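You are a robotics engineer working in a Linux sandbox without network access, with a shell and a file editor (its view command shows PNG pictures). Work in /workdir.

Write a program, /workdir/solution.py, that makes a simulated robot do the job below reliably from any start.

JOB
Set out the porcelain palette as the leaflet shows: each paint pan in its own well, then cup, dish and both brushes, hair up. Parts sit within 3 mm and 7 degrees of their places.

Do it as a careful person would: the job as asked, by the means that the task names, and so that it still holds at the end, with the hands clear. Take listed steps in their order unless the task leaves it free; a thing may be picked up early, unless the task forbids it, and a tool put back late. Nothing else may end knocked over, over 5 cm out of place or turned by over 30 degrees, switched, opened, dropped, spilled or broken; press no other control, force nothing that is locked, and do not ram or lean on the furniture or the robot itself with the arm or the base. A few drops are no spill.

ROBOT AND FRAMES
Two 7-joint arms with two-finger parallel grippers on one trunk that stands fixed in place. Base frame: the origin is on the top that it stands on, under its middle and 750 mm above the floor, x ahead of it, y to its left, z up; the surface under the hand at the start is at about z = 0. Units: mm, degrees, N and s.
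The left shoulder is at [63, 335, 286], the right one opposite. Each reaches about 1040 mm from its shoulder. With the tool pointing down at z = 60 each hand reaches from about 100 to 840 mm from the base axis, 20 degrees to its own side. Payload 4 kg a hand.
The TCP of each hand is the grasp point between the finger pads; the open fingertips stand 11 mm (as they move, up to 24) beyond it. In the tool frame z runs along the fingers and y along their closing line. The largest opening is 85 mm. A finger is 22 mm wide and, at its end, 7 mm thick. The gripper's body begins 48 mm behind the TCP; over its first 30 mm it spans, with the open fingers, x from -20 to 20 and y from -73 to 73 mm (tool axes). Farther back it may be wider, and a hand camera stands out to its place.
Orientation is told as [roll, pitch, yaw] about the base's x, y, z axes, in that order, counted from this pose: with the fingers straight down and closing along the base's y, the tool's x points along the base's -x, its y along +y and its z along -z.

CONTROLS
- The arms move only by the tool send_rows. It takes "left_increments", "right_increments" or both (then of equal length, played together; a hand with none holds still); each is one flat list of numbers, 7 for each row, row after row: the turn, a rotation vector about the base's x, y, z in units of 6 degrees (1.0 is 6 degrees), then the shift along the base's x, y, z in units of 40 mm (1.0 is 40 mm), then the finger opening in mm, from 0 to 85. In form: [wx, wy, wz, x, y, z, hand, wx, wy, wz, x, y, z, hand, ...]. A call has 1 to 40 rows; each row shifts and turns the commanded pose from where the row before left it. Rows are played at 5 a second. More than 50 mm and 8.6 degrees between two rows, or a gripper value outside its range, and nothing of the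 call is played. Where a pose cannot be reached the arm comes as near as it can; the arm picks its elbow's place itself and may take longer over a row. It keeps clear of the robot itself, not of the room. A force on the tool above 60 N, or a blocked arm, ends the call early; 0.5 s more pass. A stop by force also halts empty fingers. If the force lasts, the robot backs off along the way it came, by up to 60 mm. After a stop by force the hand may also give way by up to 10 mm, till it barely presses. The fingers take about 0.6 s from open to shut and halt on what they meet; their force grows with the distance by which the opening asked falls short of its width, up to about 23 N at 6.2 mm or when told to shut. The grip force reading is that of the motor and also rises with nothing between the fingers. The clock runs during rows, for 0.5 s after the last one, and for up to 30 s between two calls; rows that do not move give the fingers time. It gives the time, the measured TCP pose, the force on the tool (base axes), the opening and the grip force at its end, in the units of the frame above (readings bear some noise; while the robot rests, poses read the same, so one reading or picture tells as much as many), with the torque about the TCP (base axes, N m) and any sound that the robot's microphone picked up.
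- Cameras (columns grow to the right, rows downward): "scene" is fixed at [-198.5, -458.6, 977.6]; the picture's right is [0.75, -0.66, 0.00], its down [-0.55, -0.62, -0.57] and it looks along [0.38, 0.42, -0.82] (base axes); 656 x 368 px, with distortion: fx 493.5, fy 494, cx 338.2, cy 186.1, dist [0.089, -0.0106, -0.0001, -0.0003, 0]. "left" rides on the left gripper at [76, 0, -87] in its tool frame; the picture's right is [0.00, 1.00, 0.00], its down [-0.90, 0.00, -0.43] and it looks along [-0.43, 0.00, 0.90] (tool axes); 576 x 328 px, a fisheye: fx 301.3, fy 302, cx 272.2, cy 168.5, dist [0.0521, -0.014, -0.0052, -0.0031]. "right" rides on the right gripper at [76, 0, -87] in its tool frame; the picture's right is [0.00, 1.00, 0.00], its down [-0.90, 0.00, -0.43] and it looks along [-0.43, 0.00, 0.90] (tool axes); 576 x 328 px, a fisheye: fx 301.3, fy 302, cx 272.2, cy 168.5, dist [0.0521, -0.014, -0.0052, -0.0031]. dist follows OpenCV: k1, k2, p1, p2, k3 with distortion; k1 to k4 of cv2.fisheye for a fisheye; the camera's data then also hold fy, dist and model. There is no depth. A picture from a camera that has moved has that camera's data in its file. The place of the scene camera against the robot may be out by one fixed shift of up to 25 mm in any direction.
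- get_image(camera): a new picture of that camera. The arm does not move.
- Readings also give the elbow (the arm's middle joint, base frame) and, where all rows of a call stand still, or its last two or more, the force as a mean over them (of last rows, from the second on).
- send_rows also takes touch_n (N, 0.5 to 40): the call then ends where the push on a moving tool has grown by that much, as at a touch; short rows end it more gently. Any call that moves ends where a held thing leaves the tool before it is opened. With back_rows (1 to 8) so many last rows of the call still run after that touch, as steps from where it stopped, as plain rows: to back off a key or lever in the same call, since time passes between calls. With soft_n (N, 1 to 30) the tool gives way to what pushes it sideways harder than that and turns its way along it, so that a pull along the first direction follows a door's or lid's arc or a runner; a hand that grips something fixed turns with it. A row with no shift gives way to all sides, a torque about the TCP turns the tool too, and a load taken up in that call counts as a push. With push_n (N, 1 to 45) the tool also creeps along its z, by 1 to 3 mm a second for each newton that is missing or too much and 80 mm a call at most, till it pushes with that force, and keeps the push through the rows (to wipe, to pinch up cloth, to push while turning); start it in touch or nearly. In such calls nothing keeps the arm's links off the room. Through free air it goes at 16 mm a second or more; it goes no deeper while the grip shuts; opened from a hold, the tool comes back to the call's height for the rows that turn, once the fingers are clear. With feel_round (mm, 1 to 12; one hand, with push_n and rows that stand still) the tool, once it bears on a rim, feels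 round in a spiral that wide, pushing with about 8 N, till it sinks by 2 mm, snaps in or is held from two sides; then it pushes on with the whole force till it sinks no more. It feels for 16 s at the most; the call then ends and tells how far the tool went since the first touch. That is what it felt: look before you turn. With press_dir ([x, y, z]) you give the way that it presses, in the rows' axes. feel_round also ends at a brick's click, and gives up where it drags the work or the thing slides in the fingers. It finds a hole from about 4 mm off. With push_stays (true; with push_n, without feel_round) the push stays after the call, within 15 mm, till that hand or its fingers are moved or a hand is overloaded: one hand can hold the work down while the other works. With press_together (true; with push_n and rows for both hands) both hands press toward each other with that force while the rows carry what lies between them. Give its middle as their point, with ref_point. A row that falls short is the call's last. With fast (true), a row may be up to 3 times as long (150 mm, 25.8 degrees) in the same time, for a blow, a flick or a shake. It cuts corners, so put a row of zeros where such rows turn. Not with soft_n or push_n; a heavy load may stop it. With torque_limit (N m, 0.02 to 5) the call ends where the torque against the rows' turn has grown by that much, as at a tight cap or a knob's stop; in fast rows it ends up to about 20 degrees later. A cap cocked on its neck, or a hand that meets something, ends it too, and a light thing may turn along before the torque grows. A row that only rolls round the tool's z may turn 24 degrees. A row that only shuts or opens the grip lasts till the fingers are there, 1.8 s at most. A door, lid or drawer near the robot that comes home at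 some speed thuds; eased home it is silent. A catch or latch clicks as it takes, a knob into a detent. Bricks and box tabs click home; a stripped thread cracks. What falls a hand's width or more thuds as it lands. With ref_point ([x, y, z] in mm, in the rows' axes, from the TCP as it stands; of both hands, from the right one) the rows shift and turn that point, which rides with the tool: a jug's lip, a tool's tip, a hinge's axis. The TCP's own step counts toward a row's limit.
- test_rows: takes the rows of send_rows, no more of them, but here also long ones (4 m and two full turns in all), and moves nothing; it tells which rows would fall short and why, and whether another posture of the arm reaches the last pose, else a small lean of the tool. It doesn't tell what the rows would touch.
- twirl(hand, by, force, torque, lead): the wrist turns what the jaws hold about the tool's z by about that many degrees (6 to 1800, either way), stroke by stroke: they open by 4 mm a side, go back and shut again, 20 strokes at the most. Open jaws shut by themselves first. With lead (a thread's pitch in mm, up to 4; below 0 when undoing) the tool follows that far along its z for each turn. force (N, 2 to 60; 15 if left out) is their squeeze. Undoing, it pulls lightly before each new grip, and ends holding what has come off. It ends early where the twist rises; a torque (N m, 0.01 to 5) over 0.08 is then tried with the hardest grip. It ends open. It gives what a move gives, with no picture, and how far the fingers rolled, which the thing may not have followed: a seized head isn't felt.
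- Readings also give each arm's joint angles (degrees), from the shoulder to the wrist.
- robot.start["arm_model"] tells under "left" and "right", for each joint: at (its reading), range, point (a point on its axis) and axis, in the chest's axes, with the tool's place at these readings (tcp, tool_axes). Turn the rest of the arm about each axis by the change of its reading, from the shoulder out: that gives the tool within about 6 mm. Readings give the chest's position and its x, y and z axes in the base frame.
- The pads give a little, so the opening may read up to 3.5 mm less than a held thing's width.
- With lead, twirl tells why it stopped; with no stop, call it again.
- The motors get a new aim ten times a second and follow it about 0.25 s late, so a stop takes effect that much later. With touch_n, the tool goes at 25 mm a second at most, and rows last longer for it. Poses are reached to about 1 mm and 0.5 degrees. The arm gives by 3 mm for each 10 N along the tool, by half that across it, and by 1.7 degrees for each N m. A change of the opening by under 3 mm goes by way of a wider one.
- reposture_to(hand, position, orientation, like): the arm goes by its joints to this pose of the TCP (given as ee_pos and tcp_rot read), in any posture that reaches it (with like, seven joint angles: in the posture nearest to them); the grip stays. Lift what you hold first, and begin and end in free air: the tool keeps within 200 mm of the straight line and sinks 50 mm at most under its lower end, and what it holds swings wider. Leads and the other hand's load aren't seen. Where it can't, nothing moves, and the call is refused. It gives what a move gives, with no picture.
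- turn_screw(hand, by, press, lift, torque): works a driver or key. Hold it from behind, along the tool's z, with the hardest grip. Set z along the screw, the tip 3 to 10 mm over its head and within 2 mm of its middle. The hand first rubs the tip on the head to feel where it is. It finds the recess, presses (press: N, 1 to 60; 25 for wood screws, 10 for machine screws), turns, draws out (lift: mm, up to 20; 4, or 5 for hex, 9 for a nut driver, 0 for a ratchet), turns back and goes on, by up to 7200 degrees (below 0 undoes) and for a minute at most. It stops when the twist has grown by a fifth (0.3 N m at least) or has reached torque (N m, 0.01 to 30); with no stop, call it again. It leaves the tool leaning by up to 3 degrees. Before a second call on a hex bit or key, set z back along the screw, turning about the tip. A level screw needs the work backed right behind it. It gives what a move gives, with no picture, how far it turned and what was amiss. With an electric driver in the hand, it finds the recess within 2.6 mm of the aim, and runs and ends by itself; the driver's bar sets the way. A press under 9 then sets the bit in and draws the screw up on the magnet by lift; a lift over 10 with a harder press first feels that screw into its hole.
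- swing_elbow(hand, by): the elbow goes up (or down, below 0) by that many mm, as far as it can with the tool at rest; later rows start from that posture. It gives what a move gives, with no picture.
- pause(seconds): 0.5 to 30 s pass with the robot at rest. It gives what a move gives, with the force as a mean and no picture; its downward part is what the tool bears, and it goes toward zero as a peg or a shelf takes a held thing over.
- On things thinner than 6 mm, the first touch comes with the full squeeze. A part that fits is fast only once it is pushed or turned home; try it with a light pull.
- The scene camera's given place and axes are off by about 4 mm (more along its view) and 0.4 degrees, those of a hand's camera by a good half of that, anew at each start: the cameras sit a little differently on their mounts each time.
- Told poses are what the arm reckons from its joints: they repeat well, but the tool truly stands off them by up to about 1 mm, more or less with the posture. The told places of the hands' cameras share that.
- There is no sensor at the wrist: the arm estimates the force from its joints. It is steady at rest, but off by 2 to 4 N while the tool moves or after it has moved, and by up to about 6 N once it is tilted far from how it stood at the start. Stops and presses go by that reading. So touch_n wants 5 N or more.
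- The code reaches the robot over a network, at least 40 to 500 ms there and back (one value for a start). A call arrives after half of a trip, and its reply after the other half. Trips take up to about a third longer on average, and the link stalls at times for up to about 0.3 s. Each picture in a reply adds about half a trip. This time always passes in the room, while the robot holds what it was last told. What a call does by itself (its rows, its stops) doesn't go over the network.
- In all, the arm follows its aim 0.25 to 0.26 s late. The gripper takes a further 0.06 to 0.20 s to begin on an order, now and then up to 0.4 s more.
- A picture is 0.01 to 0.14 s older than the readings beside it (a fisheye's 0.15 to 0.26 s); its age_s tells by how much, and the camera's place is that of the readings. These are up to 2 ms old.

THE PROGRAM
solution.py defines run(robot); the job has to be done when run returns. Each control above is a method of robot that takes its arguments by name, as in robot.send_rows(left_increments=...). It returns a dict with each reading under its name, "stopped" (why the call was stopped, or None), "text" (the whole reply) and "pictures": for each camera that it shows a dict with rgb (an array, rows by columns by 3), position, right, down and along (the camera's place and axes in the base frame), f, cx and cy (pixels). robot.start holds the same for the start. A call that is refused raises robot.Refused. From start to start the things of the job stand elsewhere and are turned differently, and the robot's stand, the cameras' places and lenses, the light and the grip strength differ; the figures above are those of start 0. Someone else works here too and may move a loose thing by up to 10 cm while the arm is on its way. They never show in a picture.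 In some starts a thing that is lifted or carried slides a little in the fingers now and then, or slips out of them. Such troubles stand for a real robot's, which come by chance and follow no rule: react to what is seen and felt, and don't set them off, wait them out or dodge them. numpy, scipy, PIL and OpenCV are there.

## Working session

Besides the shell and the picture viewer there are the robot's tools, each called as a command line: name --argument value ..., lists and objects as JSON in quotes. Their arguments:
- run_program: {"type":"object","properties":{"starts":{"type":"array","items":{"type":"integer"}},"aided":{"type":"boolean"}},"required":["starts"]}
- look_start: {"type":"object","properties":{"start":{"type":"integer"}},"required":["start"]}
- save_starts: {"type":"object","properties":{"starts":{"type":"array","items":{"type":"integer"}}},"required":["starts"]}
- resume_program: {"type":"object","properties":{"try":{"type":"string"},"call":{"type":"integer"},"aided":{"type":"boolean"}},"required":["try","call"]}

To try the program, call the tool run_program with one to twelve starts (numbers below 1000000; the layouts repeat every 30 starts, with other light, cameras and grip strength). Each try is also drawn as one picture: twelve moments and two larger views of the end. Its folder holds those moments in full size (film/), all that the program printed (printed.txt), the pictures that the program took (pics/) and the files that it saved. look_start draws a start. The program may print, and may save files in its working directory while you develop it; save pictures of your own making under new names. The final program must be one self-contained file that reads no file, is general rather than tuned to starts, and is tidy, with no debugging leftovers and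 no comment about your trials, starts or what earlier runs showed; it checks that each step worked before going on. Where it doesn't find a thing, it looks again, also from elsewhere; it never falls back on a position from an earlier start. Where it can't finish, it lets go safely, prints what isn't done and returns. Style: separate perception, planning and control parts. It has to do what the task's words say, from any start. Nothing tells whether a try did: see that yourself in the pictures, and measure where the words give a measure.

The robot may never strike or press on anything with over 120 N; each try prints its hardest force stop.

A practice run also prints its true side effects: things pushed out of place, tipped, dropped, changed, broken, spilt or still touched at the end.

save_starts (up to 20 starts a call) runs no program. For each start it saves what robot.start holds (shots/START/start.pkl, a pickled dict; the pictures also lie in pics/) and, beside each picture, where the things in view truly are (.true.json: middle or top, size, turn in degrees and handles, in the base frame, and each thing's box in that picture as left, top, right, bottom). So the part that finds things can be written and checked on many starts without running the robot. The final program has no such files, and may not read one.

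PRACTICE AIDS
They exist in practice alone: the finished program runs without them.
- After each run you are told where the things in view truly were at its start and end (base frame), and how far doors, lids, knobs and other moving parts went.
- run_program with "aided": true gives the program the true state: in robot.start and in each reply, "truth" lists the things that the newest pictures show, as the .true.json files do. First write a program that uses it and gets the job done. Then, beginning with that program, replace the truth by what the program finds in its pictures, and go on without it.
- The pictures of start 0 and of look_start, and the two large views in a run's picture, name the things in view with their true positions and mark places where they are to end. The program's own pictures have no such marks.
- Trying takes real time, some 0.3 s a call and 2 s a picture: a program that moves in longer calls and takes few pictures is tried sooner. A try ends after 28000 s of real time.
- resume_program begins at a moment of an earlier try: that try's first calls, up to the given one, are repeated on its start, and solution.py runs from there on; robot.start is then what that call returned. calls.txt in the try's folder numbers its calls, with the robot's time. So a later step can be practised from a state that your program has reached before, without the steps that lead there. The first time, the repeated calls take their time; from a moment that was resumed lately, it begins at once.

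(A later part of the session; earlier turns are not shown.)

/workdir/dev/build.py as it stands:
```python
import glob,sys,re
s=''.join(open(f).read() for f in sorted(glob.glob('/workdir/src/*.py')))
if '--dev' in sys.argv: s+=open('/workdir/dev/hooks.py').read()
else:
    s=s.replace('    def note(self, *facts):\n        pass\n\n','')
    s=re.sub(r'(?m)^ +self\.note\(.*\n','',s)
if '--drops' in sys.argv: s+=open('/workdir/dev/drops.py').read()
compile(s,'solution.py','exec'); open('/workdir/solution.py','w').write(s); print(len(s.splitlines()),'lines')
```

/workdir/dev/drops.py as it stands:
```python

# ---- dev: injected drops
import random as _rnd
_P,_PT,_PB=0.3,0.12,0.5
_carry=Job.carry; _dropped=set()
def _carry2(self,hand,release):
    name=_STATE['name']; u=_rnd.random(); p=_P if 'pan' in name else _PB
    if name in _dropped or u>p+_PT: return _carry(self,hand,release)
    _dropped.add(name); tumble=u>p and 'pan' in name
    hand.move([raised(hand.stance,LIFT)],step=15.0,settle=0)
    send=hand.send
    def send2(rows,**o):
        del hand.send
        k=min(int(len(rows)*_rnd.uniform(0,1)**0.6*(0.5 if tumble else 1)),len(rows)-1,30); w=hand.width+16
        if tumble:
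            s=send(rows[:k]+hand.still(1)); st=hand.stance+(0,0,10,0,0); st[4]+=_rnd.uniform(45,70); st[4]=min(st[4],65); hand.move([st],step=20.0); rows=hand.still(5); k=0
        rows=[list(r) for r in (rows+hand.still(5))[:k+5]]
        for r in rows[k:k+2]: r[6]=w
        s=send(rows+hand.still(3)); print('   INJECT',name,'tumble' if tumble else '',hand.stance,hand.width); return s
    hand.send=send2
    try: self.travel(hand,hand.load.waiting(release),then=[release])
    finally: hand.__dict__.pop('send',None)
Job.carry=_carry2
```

```bash
cd /workdir && ls && wc -l src/*.py && python3 dev/build.py --dev && python3 -m py_compile solution.py && echo ok
```

```text
dev
pics
runs
shots
solution.py
src
start0
view
    16 src/00_head.py
   117 src/10_geometry.py
   104 src/20_facts.py
   148 src/30_pictures.py
   253 src/32_outlines.py
   270 src/34_search.py
    95 src/36_strays.py
   223 src/40_world.py
   428 src/50_planning.py
   152 src/60_control.py
   460 src/70_job.py
  2266 total
2374 lines
ok
```

```bash
cd /workdir && cat src/70_job.py
```

```text
# ----------------------------------------------------------------------------
# The job
# ----------------------------------------------------------------------------

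TRIES_PER_PART, LIKE_SETBACKS, SEARCHES, ROUNDS_PER_STAGE = 8, 3, 2, 3
CALIBRATION_VIEWS = ((235, -95), (175, -50), (175, 50), (235, 95))

# How far a part may be off in the fingers (see fit_held) when it has been gripped, carried or turned.
GRIPPED, CARRIED = (2, 0.1, 0.2, 0.1, 0.1, 0.1), (0.1, 0.05, 2.5, 0.1, 0.2, 0.1)
TURNED_UPRIGHT = (1, 0.2, 1.5, 0.1, 0.1, 0.1)


class Job:
    def __init__(self, robot):
        self.hands = {side: Hand(robot, side) for side in SIDES}
        self.world = None
        self.last_seen = {}
        self.vain_searches = dict.fromkeys(SEATS, 0)

    def carry_out(self):
        try:
            self.get_ready()
            due = []
            for stage in STAGES:
                due += stage
                self.complete(due, stage)
        except Setback as setback:
            print(f"Giving up: {setback}")
        self.stand_down()

    def complete(self, due, stage):
        """Sets out the parts of a stage, and any earlier one that a review finds out of its seat."""
        for _ in range(ROUNDS_PER_STAGE):
            for name in due:
                if name not in self.world.placed and (name in stage or name in self.world.doubted):
                    self.set_out(name)
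            self.review()
            if set(stage) <= set(self.world.placed) and not self.world.doubted:
                return

    def stand_down(self):
        """Gets the hands clear and tells what is done."""
        for hand in self.hands.values() if self.world else ():
            try:
                self.park(hand)
            except Setback as setback:
                print(f"Not parked: {setback}")
        undone = [name for name in SEATS if self.world is None or name not in self.world.placed]
        print(f"Not done: {', '.join(undone)}" if undone else "The palette is set out.")

    # Moving about

    def park(self, hand):
        """Takes a hand out of the way; if no route will do, straight up and then by the joints."""
        if not hand.is_parked() and not self.take_route(hand, parking_stance(hand.side)):
            hand.move([raised(hand.stance, max(300 - hand.stance[2], 0))], step=25.0)
        if hand.load is None and (hand.is_wound_up() or not hand.is_parked()):
            hand.unwind()

    def call_up(self, side):
        """Gives one hand the table to itself."""
        for hand in self.hands.values():
            if hand.side != side or (hand.load is None and hand.is_wound_up()):
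                self.park(hand)
        return self.hands[side]

    def take_route(self, hand, goal, opening=None, then=()):
        """Takes a hand to a stance, if there is a clear route from which it can go on to further stances."""
        planner = Planner(self.world, hand.load and hand.load.part)
        for path in itertools.islice(planner.routes(hand.side, hand.stance, goal, hand.balls(opening)), 0, 12, 4):
            if hand.can_follow([*path, *then]):
                stop = hand.move(path, opening, step=40.0 if hand.load is None else 24.0)
                self.check_load(hand)
                if stop or gap_between(hand.pose, tool_pose(goal)) > 5:
                    raise Setback(f"the {hand.side} hand was held up on its way: {stop}")
                return True
        return False

    def travel(self, hand, goal, opening=None, then=()):
        """Takes a hand to a stance, if need be by way of its parking stance."""
        if self.take_route(hand, goal, opening, then):
            return
        if hand.load is None and not hand.is_parked():
            self.park(hand)
            if self.take_route(hand, goal, opening, then):
                return
        raise OutOfReach(f"the {hand.side} hand has no way there")

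    def look_from(self, hand, stances):
        """A view from the first of some stances that a hand can get to, or None."""
        for stance in itertools.islice(stances, 4):
            try:
                self.travel(hand, stance, FULL_OPENING if hand.load is None else None)
                return hand.look()
            except OutOfReach:
                continue
        return None

    def look_at(self, side, point, height, spin=0.0, lean=5.0):
        return self.look_from(self.call_up(side), Planner(self.world).viewpoints(side, point, height, spin, lean))

    def side_for(self, point):
        """The side that a point is on; near the middle, that of the hand which is at work."""
        at_work = [side for side, hand in self.hands.items() if not hand.is_parked()]
        return at_work[0] if at_work and abs(point[1]) < 120 else "left" if point[1] > 0 else "right"

    def look_around(self, point, height, spins, lean):
        side = self.side_for(point)
        views = [self.look_at(side, point, height, spin, lean) for spin in spins]
        return [view for view in views if view is not None]

    # Getting to know the table

    def get_ready(self):
        for hand in sorted(self.hands.values(), key=lambda hand: -SIDES[hand.side] * hand.stance[1]):
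            above = np.r_[hand.stance[:2] - (20, 0), max(hand.stance[2], 380), hand.stance[3:]]
            hand.move([above, np.r_[400, SIDES[hand.side] * 320, 420, above[3:]]])
            hand.unwind()
        views = self.survey(0.0)
        self.world = lay_of_the_land(views)
        if self.world is None:
            views += self.survey(60.0)
            self.world = lay_of_the_land(views)
        if self.world is None:
            raise Setback("the palette or the leaflet is nowhere to be seen")
        for side in reversed(SIDES):
            self.calibrate_camera(side)
        for view in views:
            self.world.take_in(view)
        for name in self.world.missing():
            self.locate(name)

    def survey(self, higher):
        views = []
        for hand in self.hands.values():
            for stance in survey_stances(hand.side):
                hand.move([raised(stance, higher)])
                views.append(hand.look())
            hand.move([parking_stance(hand.side)])
        return views

    def calibrate_camera(self, side):
        world = self.world
        for higher in (0, 50):
            views = [self.look_at(side, place_of(world.palette), height + higher, spin)
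                     for height, spin in CALIBRATION_VIEWS]
            views = [view for view in views if view is not None]
            if len(views) < 2:
                continue
            found = find_palette(views, world.table, world.fixed_screens())
            guesses = [guess @ turn(Z * angle) for guess in (world.palette, found) if guess is not None
                       for angle in (0, 180)]
            fit, mount = max((calibrate(views, guess, world.fixed_screens()) for guess in guesses),
                             key=lambda result: result[0].support)
            if fit.support > 0.5:
                world.palette, self.hands[side].camera.mount = levelled(fit.pose), mount
                return
        raise Setback(f"the {side} camera gets no clear view of the palette")

    def relocate_palette(self, hand):
        """Looks for the palette from above, after it has been moved."""
        hand.move([raised(hand.stance, max(190 - hand.stance[2], 0))], step=25.0)
        self.check_load(hand)
        views = [hand.look()]
        for spin in (0, 70, -70, None):
            if self.world.search_palette(views):
                return
            view = None if spin is None else self.look_at(hand.side, place_of(self.world.palette), 330.0, spin)
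            views += [view] * (view is not None)
        raise Setback("the palette is nowhere to be seen")

    def locate(self, name):
        """The part of that name, searched for if it isn't known; None if it is lost."""
        if self.world.part_named(name) is None and self.vain_searches[name] < SEARCHES:
            self.search(name, self.vain_searches[name])
            self.vain_searches[name] += self.world.part_named(name) is None
        return self.world.part_named(name)

    def search(self, name, attempt):
        """Looks from many places until a part is found, and closely at whatever might be it."""
        world, kind, followed = self.world, SEATS[name][0], []
        spins = itertools.cycle(np.roll((0, 70, -70), attempt))
        for point, spin in zip(search_points(world.table, self.last_seen.get(name)), spins):
            for view in self.look_around(point, 300.0 - 50 * attempt, [spin], 5.0):
                world.take_in(view)
                if world.part_named(name) is None and name in self.last_seen:
                    if (pose := world.sight_stray([view], name, point, 200.0)) is not None:
                        self.examine(name, carry(pose, Z * kind.size[2] / 2))
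            for hint in list(world.hints) if kind is PAN else ():
                if world.part_named(name) is None and all(np.linalg.norm(hint - other) > 30 for other in followed):
                    followed.append(hint)
                    self.examine(name, hint)
            if world.part_named(name) is not None:
                return

    def examine(self, name, point):
        """Looks from three sides at a place where a part may lie fallen."""
        views = self.look_around(point, 190.0, (-85, 0, 85), -10.0)
        for view in views:
            self.world.take_in(view)
        pose = self.world.sight_stray(views, name, point, 50.0 + max(SEATS[name][0].size) / 2)
        self.note("stray", views, name, point, pose)
        if pose is not None:
            self.world.add_stray(name, pose)

    def votes_for_seated(self, name):
        """Looks at a part's seat from three sides; gives by how many the views that show it seated prevail."""
        kind = SEATS[name][0]
        middle, lean = carry(self.world.seat(name), Z * kind.size[2] / 2), -25.0 if kind is BRUSH else 0.0
        verdicts = [self.world.seating(view, name) for view in self.look_around(middle, 190.0, (-70, 0, 70), lean)]
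        return verdicts.count(True) - verdicts.count(False)

    def doubt(self, name):
        print(f"{name}: it isn't in its seat")
        self.world.placed.remove(name)
        self.world.doubted.add(name)
        self.last_seen[name] = place_of(self.world.seat(name))

    def review(self):
        """Looks over the whole palette for parts that have come out of their seats."""
        world = self.world
        for view in self.look_around(place_of(world.palette), 300.0, [0.0], -10.0):
            if world.sight_palette(view) is None:
                self.relocate_palette(self.hands[self.side_for(place_of(world.palette))])
            for name in list(world.placed):
                if world.seating(view, name) is False and self.votes_for_seated(name) < 0:
                    self.doubt(name)

    def inspect(self, name, move):
        """Brings the hand that is to grip a part over it, and has a close look."""
        world, grasp = self.world, move.grasp
        part, hand = grasp.part, self.call_up(grasp.side)

        def shows_part(stance, opening=FULL_OPENING):
            view = View(hand.camera, tool_pose(stance), opening)
            return view.slant(part.middle()) < 45 and shows_whole(view, part.kind, part.pose, world.table_screens())

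        if part.kind is not BRUSH and shows_part(grasp.hover, grasp.opening):
            self.travel(hand, grasp.hover, grasp.opening, then=move.course)
            view = hand.look()
        else:
            spin = np.clip(grasp.stance[3] - bearing_of(grasp.stance[:3] - SHOULDERS[hand.side]), -90, 90)
            view = self.look_from(hand, filter(shows_part, Planner(world).viewpoints(hand.side, part.middle(), 215.0, spin)))
        if view is None:
            raise OutOfReach(f"the {hand.side} hand gets no close view")
        if part not in world.take_in(view):
            world.forget(part)
            raise Setback("it isn't where it was seen")
        if world.part_named(name) is not part:
            raise Setback("close up, it has another colour")

    # Handling one part

    def set_out(self, name):
        """Brings one part into its seat, starting anew after each setback."""
        world, refused, setbacks = self.world, [], []
        for _ in range(TRIES_PER_PART):
            setbacks.append(None)
            try:
                if self.fell_into_seat(name) or (part := self.locate(name)) is None:
                    return
                if Slipped in setbacks[-2:] and not part.astray:
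                    self.examine(name, part.middle())
                    part = world.part_named(name) or part
                world.doubted.discard(name)
                self.last_seen[name] = part.middle()
                if not (part.astray and self.fell_into_seat(name)):
                    self.transfer(name, part, refused)
            except Setback as setback:
                print(f"{name}: {setback}")
                self.recover(name)
                setbacks[-1] = type(setback)
                if max(setbacks.count(Stuck), setbacks.count(Jammed)) == LIKE_SETBACKS:
                    return
                if isinstance(setback, (Misgrip, Stuck)):
                    self.examine(name, self.last_seen[name])
                    world.forget_doubles()
            if name in world.placed:
                return

    def fell_into_seat(self, name):
        """Checks whether a part that was last seen at its seat sits in it; if so, it counts as placed."""
        world, part = self.world, self.world.part_named(name)
        seat = world.seat(name)
        if part is None:
            likely = name in self.last_seen and np.linalg.norm((self.last_seen[name] - place_of(seat))[:2]) < 35
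        else:
            likely = part.astray and gap_between(part.pose, seat) < 5 and tilt_of(part.pose) < 12
        if likely and self.votes_for_seated(name) >= 2:
            world.mark_placed(name, part)
        return name in world.placed

    def transfer(self, name, part, refused):
        """Picks a part up and puts it into its seat, or else nearer to it."""
        move = self.prepare(name, part, refused)
        hand = self.hands[move.grasp.side]
        self.pick_up(hand, move.grasp)
        try:
            self.carry(hand, move.release)
            if move.seats:
                self.insert(hand, name)
            else:
                self.set_down(hand, move.release)
                self.last_seen[name] = part.middle()
        except (OutOfReach, Jammed):
            refused.append(move.grasp)
            raise

    def prepare(self, name, part, refused):
        """Inspects a part and has a hand hover over it; gives the move that this hand can make."""
        inspected = part.astray
        while True:
            now = {side: hand.stance for side, hand in self.hands.items()}
            move = Planner(self.world, part).next_move(self.world.seat(name), now, refused)
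            if move is None:
                refused.clear()
                raise Stuck("no hand can take it to its place")
            try:
                if not inspected:
                    self.inspect(name, move)
                    inspected = True
                    continue
                hand, hover = self.call_up(move.grasp.side), move.grasp.hover
                if np.abs(hover - hand.stance).max() > 12 or not hand.can_follow([hover, *move.course]):
                    self.travel(hand, hover, move.grasp.opening, then=move.course)
                return move
            except OutOfReach:
                refused.append(move.grasp)

    def pick_up(self, hand, grasp):
        part = grasp.part
        if hand.move([backed_off(grasp.stance, 45)], grasp.opening, settle=0):
            raise Misgrip("something is in the way")
        hand.move_to_touch([grasp.stance], 5.0, 9)
        if gap_between(hand.pose, tool_pose(grasp.stance)) > (5.0 if part.astray else 2.5):
            raise Misgrip("the fingers met something on their way down")
        hand.set_fingers(0.0)
        if not -4 < hand.width - grasp.width < (8 if part.astray else 2):
            raise Misgrip(f"the fingers closed to {hand.width:.1f} mm")
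        hand.load = grasp
        grasp.stance, grasp.held = hand.stance, centred(inverse(hand.pose) @ part.pose, part.kind)
        if not part.astray:
            self.measure_load(hand, GRIPPED)

    def measure_load(self, hand, spread, blockers=()):
        """Looks at what a hand holds; gives the view and how well the part's edges agree with its pose."""
        view, load = hand.look(), hand.load
        fit = fit_held(view, load.part.kind, load.held, fingertip(load.width) - 5, spread, blockers)
        self.note("held", view, hand, fit)
        load.held = inverse(view.tool) @ fit.pose
        return view, fit.support

    def check_load(self, hand):
        if hand.load is not None and not hand.holds():
            raise Slipped("it slipped from the fingers")

    def carry(self, hand, release):
        stop = hand.move([raised(hand.stance, LIFT)], step=15.0, settle=0)
        self.check_load(hand)
        if stop:
            raise Setback(f"it can't be lifted: {stop}")
        self.travel(hand, hand.load.waiting(release), then=[release])

    def set_down(self, hand, release):
        part = hand.load.part
        hand.move([raised(release, 25)], step=15.0, settle=0)
        hand.lower_to_touch(release, 8)
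        self.check_load(hand)
        part.pose, part.astray = hand.pose @ hand.load.held, False
        if part.kind is not BRUSH:
            part.pose = flat_pose(*part.middle()[:2], 0, yaw_of(part.pose))
        self.let_go(hand)

    def let_go(self, hand):
        hand.set_fingers(release_opening(hand.load.width))
        hand.load = None
        stance = hand.stance
        hand.move([backed_off(stance, 12), backed_off(stance, HOVER_DISTANCE)], step=20.0)

    def insert(self, hand, name):
        """Eases a held part into its seat, lets it go and checks how it sits."""
        world = self.world
        if not self.ease_in(hand, self.aim(hand, name)):
            raise Jammed("it doesn't go into its seat")
        world.mark_placed(name, hand.load.part)
        self.let_go(hand)
        view = hand.look()
        self.note("placed", view, name)
        if not world.seating(view, name) and self.votes_for_seated(name) < 0:
            self.doubt(name)

    def aim(self, hand, name):
        """Measures a held part and the palette in one picture; gives the stance that seats the part."""
        world, load = self.world, hand.load
        kind, as_gripped = load.part.kind, load.held
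        for _ in range(3):
            view, _ = self.measure_load(hand, TURNED_UPRIGHT if kind is BRUSH else CARRIED)
            if kind is BRUSH and gap_between(load.held, as_gripped) > 1.6:
                raise Setback("it has shifted in the fingers")
            palette = world.sight_palette(view, [kind.box(view.tool @ load.held, 2)])
            if palette is not None:
                return load.stance_for(palette @ SEATS[name][1], hand.stance)
            self.relocate_palette(hand)
            self.travel(hand, load.waiting(load.stance_for(world.seat(name), hand.stance)))
        raise Setback("the palette can't be made out")

    def ease_in(self, hand, target):
        """Lowers a part into its well or hole, and tells whether it is in."""
        kind = hand.load.part.kind
        depth = SOCKET_TOP - SOCKET_FLOOR if kind is BRUSH else PALETTE_TOP - WELL_FLOOR
        hand.move([raised(target, max(depth + 10, 25))], step=12.0, settle=0)
        if hand.move_to_touch([raised(target, depth + 4)], 5.0, 9):
            return False
        height = hand.lower_to_touch(target, 5)
        self.check_load(hand)
        self.note("touch", hand.stance - target)
        if height < depth / 2:
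            return height > -3.5
        if kind is not BRUSH:
            target = aim_after_touch(target, hand.eye, hand.pose @ hand.load.held, kind, height - depth)
            hand.move([raised(hand.stance, 4), raised(target, depth + 4)], step=4.0, settle=0)
            height = hand.lower_to_touch(target, 5)
            self.note("again", hand.stance - target)
        if height > depth / 2:
            hand.feel_for_hole(3.5)
            self.note("felt", hand.stance - target, hand.reply["stopped"])
        self.check_load(hand)
        off = (hand.stance - target)[:3]
        if off[2] > depth / 2 or np.linalg.norm(off[:2]) > 6:
            return False
        if kind is BRUSH:
            hand.move([raised(target, off[2] + 2)], step=1.5, settle=0)
            return hand.lower_to_touch(target, 8) < depth / 2
        _, support = self.measure_load(hand, CARRIED, [PALETTE.box(self.world.palette), *self.world.placed_boxes(1.0)])
        return support > (0.6 if kind is PAN else 0.3) and (hand.pose @ hand.load.held)[2, 3] < WELL_FLOOR + 3.5

    def note(self, *facts):
        pass

    def recover(self, name):
        """Puts back what a hand still holds, and gets the hands clear of the table."""
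        for hand in self.hands.values():
            if hand.holds():
                try:
                    self.carry(hand, hand.load.stance)
                    self.set_down(hand, hand.load.stance)
                except Setback as setback:
                    print(f"{name}: {setback}")
            if hand.load is not None:
                self.last_seen[name] = place_of(hand.pose)
                self.world.forget(hand.load.part)
                hand.load = None
                self.note("lost", hand.look(), hand)
            if hand.stance[2] < 120:
                hand.set_fingers(max(hand.width + 9, 30.0) if hand.asked_opening == 0 else hand.asked_opening)
                hand.move([raised(hand.stance, 70)], step=20.0)


def run(robot):
    Job(robot).carry_out()
```

```bash
cd /workdir && cat src/00_head.py src/10_geometry.py src/20_facts.py src/30_pictures.py
```

```text
"""Sets out the porcelain palette as its leaflet shows.

The hand cameras survey the table and are calibrated on the palette. Then each part in turn is
looked at closely, gripped, measured in the hand against its well, eased in by touch and checked.
"""
import itertools
import math
from dataclasses import dataclass, replace
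from functools import partial

import cv2
import numpy as np
from scipy import ndimage
from scipy.optimize import linear_sum_assignment
from scipy.spatial.transform import Rotation

# ----------------------------------------------------------------------------
# Geometry: poses are 4 x 4 matrices, lengths mm, angles degrees
# ----------------------------------------------------------------------------

X, Y, Z = np.eye(3)
TOOL_DOWN = np.diag([-1.0, 1.0, -1.0, 1.0])


def make_pose(position=(0, 0, 0), axes=None):
    pose = np.eye(4)
    pose[:3, 3] = position
    if axes is not None:
        pose[:3, :3] = axes
    return pose


def shift(x=0.0, y=0.0, z=0.0):
    return make_pose((x, y, z))


def turn(rotation_vector):
    return make_pose(axes=cv2.Rodrigues(np.radians(np.asarray(rotation_vector, float)))[0])


def nudge(six):
    """The pose for a shift (first three numbers) and a rotation vector (last three)."""
    return shift(*six[:3]) @ turn(six[3:6])


def flat_pose(x, y, z, yaw):
    return shift(x, y, z) @ turn(Z * yaw)


def levelled(pose):
    return flat_pose(*pose[:2, 3], 0, yaw_of(pose))


def inverse(pose):
    return make_pose(-pose[:3, :3].T @ pose[:3, 3], pose[:3, :3].T)


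def carry(pose, points):
    return np.asarray(points, float) @ pose[:3, :3].T + pose[:3, 3]


def place_of(pose):
    return pose[:3, 3].copy()


def bearing_of(direction):
    return math.degrees(math.atan2(direction[1], direction[0]))


def yaw_of(pose):
    return bearing_of(pose[:3, 0])


def tilt_of(pose):
    return angle_between(pose[:3, 2], Z)


def turn_between(start, end):
    """The rotation vector, in base axes, that takes one pose's axes to another's."""
    return Rotation.from_matrix(end[:3, :3] @ start[:3, :3].T).as_rotvec(degrees=True)


def gap_between(first, second):
    return float(np.linalg.norm(first[:3, 3] - second[:3, 3]))


def angle_between(first, second):
    cosine = np.dot(first, second) / (np.linalg.norm(first) * np.linalg.norm(second))
    return math.degrees(math.acos(np.clip(cosine, -1, 1)))


def signed_angles(first, second, axis):
    return np.degrees(np.arctan2((np.cross(first, second) * axis).sum(-1), (first * second).sum(-1)))


def wrap(angle, period=360.0):
    return (angle + period / 2) % period - period / 2


def unit(vectors):
    vectors = np.asarray(vectors, float)
    return vectors / (np.linalg.norm(vectors, axis=-1, keepdims=True) + 1e-12)


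class Box:
    """A block, given by two opposite corners in the frame of a pose, with a round padding all over."""

    def __init__(self, pose, low, high, padding=0.0):
        low, high = np.asarray(low, float), np.asarray(high, float)
        self.pose = pose @ shift(*(low + high) / 2)
        self.half = np.abs(high - low) / 2
        self.padding = padding

    def grown(self, margin):
        return Box(self.pose, -self.half, self.half, self.padding + margin)

    def local(self, points):
        return (np.asarray(points, float) - self.pose[:3, 3]) @ self.pose[:3, :3]

    def contains(self, point):
        return (np.abs(self.local(point)) < self.half + self.padding).all()

    def hides(self, eye, points):
        """Whether the block lies between an eye and each of the points."""
        start = self.local(eye)
        way = self.local(points) - start
        way = np.where(np.abs(way) < 1e-9, 1e-9, way)
        half = self.half + 0.9 * self.padding
        first, second = (-half - start) / way, (half - start) / way
        enter, leave = np.minimum(first, second).max(-1), np.maximum(first, second).min(-1)
        return (enter < leave) & (enter < 1) & (leave > 0)


# ----------------------------------------------------------------------------
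# The things of the job. A part's frame lies in the middle of its underside, z up as it is to
# stand; the palette's frame lies on the table, x along the rows of wells.
# ----------------------------------------------------------------------------


@dataclass(frozen=True)
class Kind:
    name: str
    size: tuple
    same_at: tuple  # turns about z that leave the shape as it was

    def box(self, pose, margin=0.0):
        x, y, z = self.size
        return Box(pose, (-x / 2 - margin, -y / 2 - margin, -margin),
                   (x / 2 + margin, y / 2 + margin, z + margin))


ANY_TURN = tuple(range(0, 360, 15))
PAN = Kind("pan", (21.0, 32.0, 16.0), (0, 180))
CUP = Kind("cup", (50.0, 50.0, 50.0), ANY_TURN)
DISH = Kind("dish", (50.0, 50.0, 20.0), (0, 90, 180, 270))
BRUSH = Kind("brush", (8.0, 8.0, 178.0), ANY_TURN)
PALETTE = Kind("palette", (260.0, 175.0, 15.5), (0,))
REST = Kind("brush rest", (114.0, 90.0, 22.0), (0, 180))

PALETTE_TOP = PALETTE.size[2]
WELL_FLOOR = 9.5
WELL_PLAY = {PAN: 0.55, CUP: 0.8, DISH: 0.8}
SOCKET_TOP, SOCKET_FLOOR = 46.0, 15.7
SOCKET_RADIUS, HOLE_RADIUS = 9.6, 4.4
SHELL_TOP, PAINT_TOP = 14.0, 15.2
HANDLE_RADIUS, HANDLE_LENGTH, FERRULE_END = 3.7, 124.6, 148.0
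AXIS_ON_REST, REST_PLATE, REST_MIDDLE = 20.0, 8.0, 85.0
LEAFLET_WIDTH, LEAFLET_LENGTH, LEAFLET_DEPTH, LEAFLET_SLOPE = 420.0, 305.0, 190.0, 61.5

# The paints in the leaflet's order, each as it looks in the light that gives the table TABLE_RGB.
PAINTS = {
    "yellow": (275, 235, 80), "orange": (219, 140, 88), "red": (229, 64, 63),
    "pink": (240, 143, 182), "purple": (140, 81, 168), "blue": (62, 90, 193),
    "teal": (60, 173, 168), "green": (70, 153, 54), "ochre": (204, 152, 65),
    "brown": (122, 71, 51), "grey": (170, 166, 166), "black": (60, 53, 49),
}
TABLE_RGB, SHELL_RGB, SHADED_SHELL_RGB = (145, 90, 78), (235, 228, 218), (150, 135, 118)
PAN_NAMES = [paint + " pan" for paint in PAINTS]
COLOURS = {**dict(zip(PAN_NAMES, PAINTS.values())), "cup": (42, 64, 74), "dish": (150, 165, 130),
           "red brush": (185, 50, 48), "black brush": (52, 48, 45)}

# What the leaflet shows: the kind of each part and its seat in the palette, in the order of work.
SEATS = {name: (PAN, shift(41.0 * (index % 6 - 2.5), -8.5 - 51.0 * (index // 6), WELL_FLOOR))
         for index, name in enumerate(PAN_NAMES)}
SEATS["cup"] = (CUP, shift(-92.0, 51.5, WELL_FLOOR))
SEATS["dish"] = (DISH, shift(-18.0, 51.5, WELL_FLOOR))
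SEATS["red brush"] = (BRUSH, shift(56.0, 51.5, SOCKET_FLOOR))
SEATS["black brush"] = (BRUSH, shift(100.0, 51.5, SOCKET_FLOOR))
BRUSH_NAMES = ["red brush", "black brush"]
STAGES = (PAN_NAMES, ["cup"], ["dish"], BRUSH_NAMES)


def socket_boxes(palette):
    low, high = (-SOCKET_RADIUS, -SOCKET_RADIUS, 0), (SOCKET_RADIUS, SOCKET_RADIUS, SOCKET_TOP - 0.1)
    return [Box(palette @ shift(*SEATS[name][1][:2, 3]), low, high) for name in BRUSH_NAMES]


def leaflet_box(foot):
    """The leaning sheet and the room behind it; foot is the middle of its lower edge."""
    return Box(foot @ turn(-Y * LEAFLET_SLOPE), (-100, -LEAFLET_WIDTH / 2, -200),
               (LEAFLET_LENGTH, LEAFLET_WIDTH / 2, 2))


# ----------------------------------------------------------------------------
# The robot
# ----------------------------------------------------------------------------

SIDES = {"left": 1, "right": -1}
SHOULDERS = {side: np.array([60.0, sign * 330.0, 286.0]) for side, sign in SIDES.items()}
UPPER_ARM, FOREARM, WRIST_TO_TCP = 420.8, 314.4, 309.5
COLUMN_RADIUS, POLE_RADIUS = 47.0, 52.0
FINGER_WIDTH, FULL_OPENING = 22.0, 85.0


def fingertip(opening):
    """How far the fingertips stand beyond the TCP."""
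    return float(np.interp(opening, (0, 21, 50, 70, 85), (24, 24, 21, 16, 11)))


def finger_boxes(tool, opening):
    """The fingers as a camera sees them, with the shade that lies right beside the pads."""
    tip, gap = fingertip(opening), opening / 2 - 2.0
    boxes = []
    for sign in (1, -1):
        boxes += [Box(tool, (-12, sign * gap, tip - 40), (12, sign * (gap + 11), tip + 1)),
                  Box(tool, (-14, sign * gap, tip - 62), (14, sign * (gap + 24), tip - 22)),
                  Box(tool, (-20, sign * min(gap, 20), -80), (20, sign * 75, tip - 48))]
    return boxes


def fixed_robot_boxes():
    """The arms' columns, and the foot and the bracket of the camera's pole."""
    level = np.eye(4)
    columns = [Box(level, shoulder * (1, 1, 0), shoulder, COLUMN_RADIUS) for shoulder in SHOULDERS.values()]
    return columns + [Box(level, 0 * Z, 40 * Z, POLE_RADIUS), Box(level, (-115, -32, 50), (58, 32, 120))]


# ----------------------------------------------------------------------------
# Perception: pictures and colours
# ----------------------------------------------------------------------------

OVEREXPOSED = 240.0


class Camera:
    """A hand's fisheye camera: its lens, and its mount as a pose in the tool's frame."""

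    def __init__(self, picture, tool):
        self.size = np.array(picture["rgb"].shape[1::-1])
        self.focal = np.array([picture["f"], picture["fy"]], float)
        self.middle = np.array([picture["cx"], picture["cy"]], float)
        self.bend = np.r_[np.asarray(picture["dist"], float)[::-1], 1.0]
        axes = np.array([picture[key] for key in ("right", "down", "along")], float).T
        self.mount = inverse(tool) @ make_pose(picture["position"], Rotation.from_matrix(axes).as_matrix())

    def pixels(self, points):
        """The pixels of points given in the camera's frame."""
        radius = np.hypot(points[..., 0], points[..., 1]) + 1e-9
        angle = np.arctan2(radius, points[..., 2])
        capped = np.minimum(angle, 1.2)
        scale = angle * np.polyval(self.bend, capped * capped) / radius
        return self.middle + self.focal * points[..., :2] * scale[..., None]


class View:
    """What a camera has before it with the tool at a pose; without a picture, a view in prospect."""

    def __init__(self, camera, tool, opening, rgb=None):
        self.camera, self.tool = camera, tool
        self.fingers = finger_boxes(tool, opening)
        self.rgb = None if rgb is None else np.asarray(rgb, np.float32)

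    @property
    def pose(self):
        return self.tool @ self.camera.mount

    @property
    def eye(self):
        return place_of(self.pose)

    def project(self, points):
        return self.camera.pixels(carry(inverse(self.pose), points))

    def sample(self, pixels):
        grid = np.asarray(pixels, np.float32).reshape(-1, pixels.shape[-2], 2)
        colours = cv2.remap(self.rgb, grid, None, cv2.INTER_LINEAR, borderMode=cv2.BORDER_REPLICATE)
        return colours.reshape(pixels.shape[:-1] + (3,))

    def colours(self, points):
        return self.sample(self.project(points))

    def frames(self, points):
        pixels = self.project(points)
        return ((pixels > 4) & (pixels < self.camera.size - 5)).all(-1)

    def sees(self, points, blockers=()):
        seen, eye = self.frames(points), self.eye
        for box in [*self.fingers, *blockers]:
            seen[seen] = ~box.hides(eye, points[seen])
        return seen

    def table_colour(self, points=None):
        """The table's colour in this view, near some points or anywhere."""
        colours = self.rgb[::4, ::4] if points is None else self.colours(points)[self.frames(points)]
        bare = colours[is_table(colours)]
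        return np.median(bare, 0) if len(bare) else np.array(TABLE_RGB, float)

    def slant(self, point):
        """The angle between the vertical and the line of sight to a point."""
        return angle_between(self.eye - point, Z)


def is_table(rgb):
    red, green, blue = np.moveaxis(rgb, -1, 0)
    return (red > 1.15 * green) & (red < 2.3 * green) & (np.abs(green - blue) < 0.55 * (red - green))


def is_white(rgb):
    red, green, blue = np.moveaxis(rgb, -1, 0)
    return (green > 0.86 * red) & (green > 120) & (blue > 0.75 * green) & (red > 0.86 * blue)


def is_wood(rgb):
    red, green, blue = np.moveaxis(rgb, -1, 0)
    return (red >= green) & (green - blue > 0.55 * (red - green)) & (blue < 0.85 * green)


def is_bluish(rgb):
    return rgb[..., 2] > 1.03 * rgb[..., 0]


def is_pale(rgb):
    return (rgb[..., 1] > 0.92 * rgb[..., 0]) & (rgb[..., 1] > 0.92 * rgb[..., 2])


def is_scarlet(rgb):
    red, green, blue = np.moveaxis(rgb, -1, 0)
    return (red > 1.85 * green) & (red > 1.85 * blue) & (red > 70)


def is_black(rgb):
    return (rgb.max(-1) < 135) & (rgb[..., 0] < 1.35 * rgb[..., 1] + 6)


def light_on(table):
    """The factors by which the light that gives the table that colour tints other things."""
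    cast = np.asarray(table, float) / TABLE_RGB
    return np.sqrt(cast * cast[0])


def unlikeness(rgb, colour):
    """How much colours differ from a given one, shade counting for less than hue."""
    ratio = np.log(rgb + 12) - np.log(np.minimum(colour, 255) + 12)
    shade = ratio.mean(-1, keepdims=True)
    return (((ratio - shade) / 0.1) ** 2).sum(-1) + (shade[..., 0] / 0.35) ** 2


def unlikeness_to_white(rgb, table):
    return np.min([unlikeness(rgb, light_on(table) * shade) for shade in (SHELL_RGB, SHADED_SHELL_RGB)], 0)


def is_unpainted(rgb, name, table):
    """Whether a colour is that of bare porcelain rather than of a pan's paint."""
    white = unlikeness_to_white(rgb, table)
    return white < 2.5 and unlikeness(rgb, light_on(table) * COLOURS[name]) > white + 3


def paint_misfits(colour, table):
    """How badly a colour fits each paint, given the table's colour in the same light.

    Each paint is tried under a range of brightness and glare; overexposed channels count as equal.
    """
    gamma = 2.2
    cast = np.asarray(table, float) / TABLE_RGB
    light = (cast[0] * np.sqrt(cast / cast[1])) ** gamma
    paints = (np.array(list(PAINTS.values())) / 255.0) ** gamma
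    brightness = np.linspace(-1, 1, 21)[:, None]
    glare = np.r_[0, np.geomspace(0.004, 1.2, 24)]
    linear = paints[:, None, None, :] * np.exp(brightness)[..., None] + glare[:, None]
    expected = np.minimum(255 * (light * linear) ** (1 / gamma), OVEREXPOSED)
    misfit = (((expected - np.minimum(colour, OVEREXPOSED)) / 7) ** 2).sum(-1)
    misfit = (misfit + (brightness / 0.18) ** 2 + glare / 0.07).min((1, 2))
    return np.log1p((misfit - misfit.min()) / (4 + misfit.min()))
```

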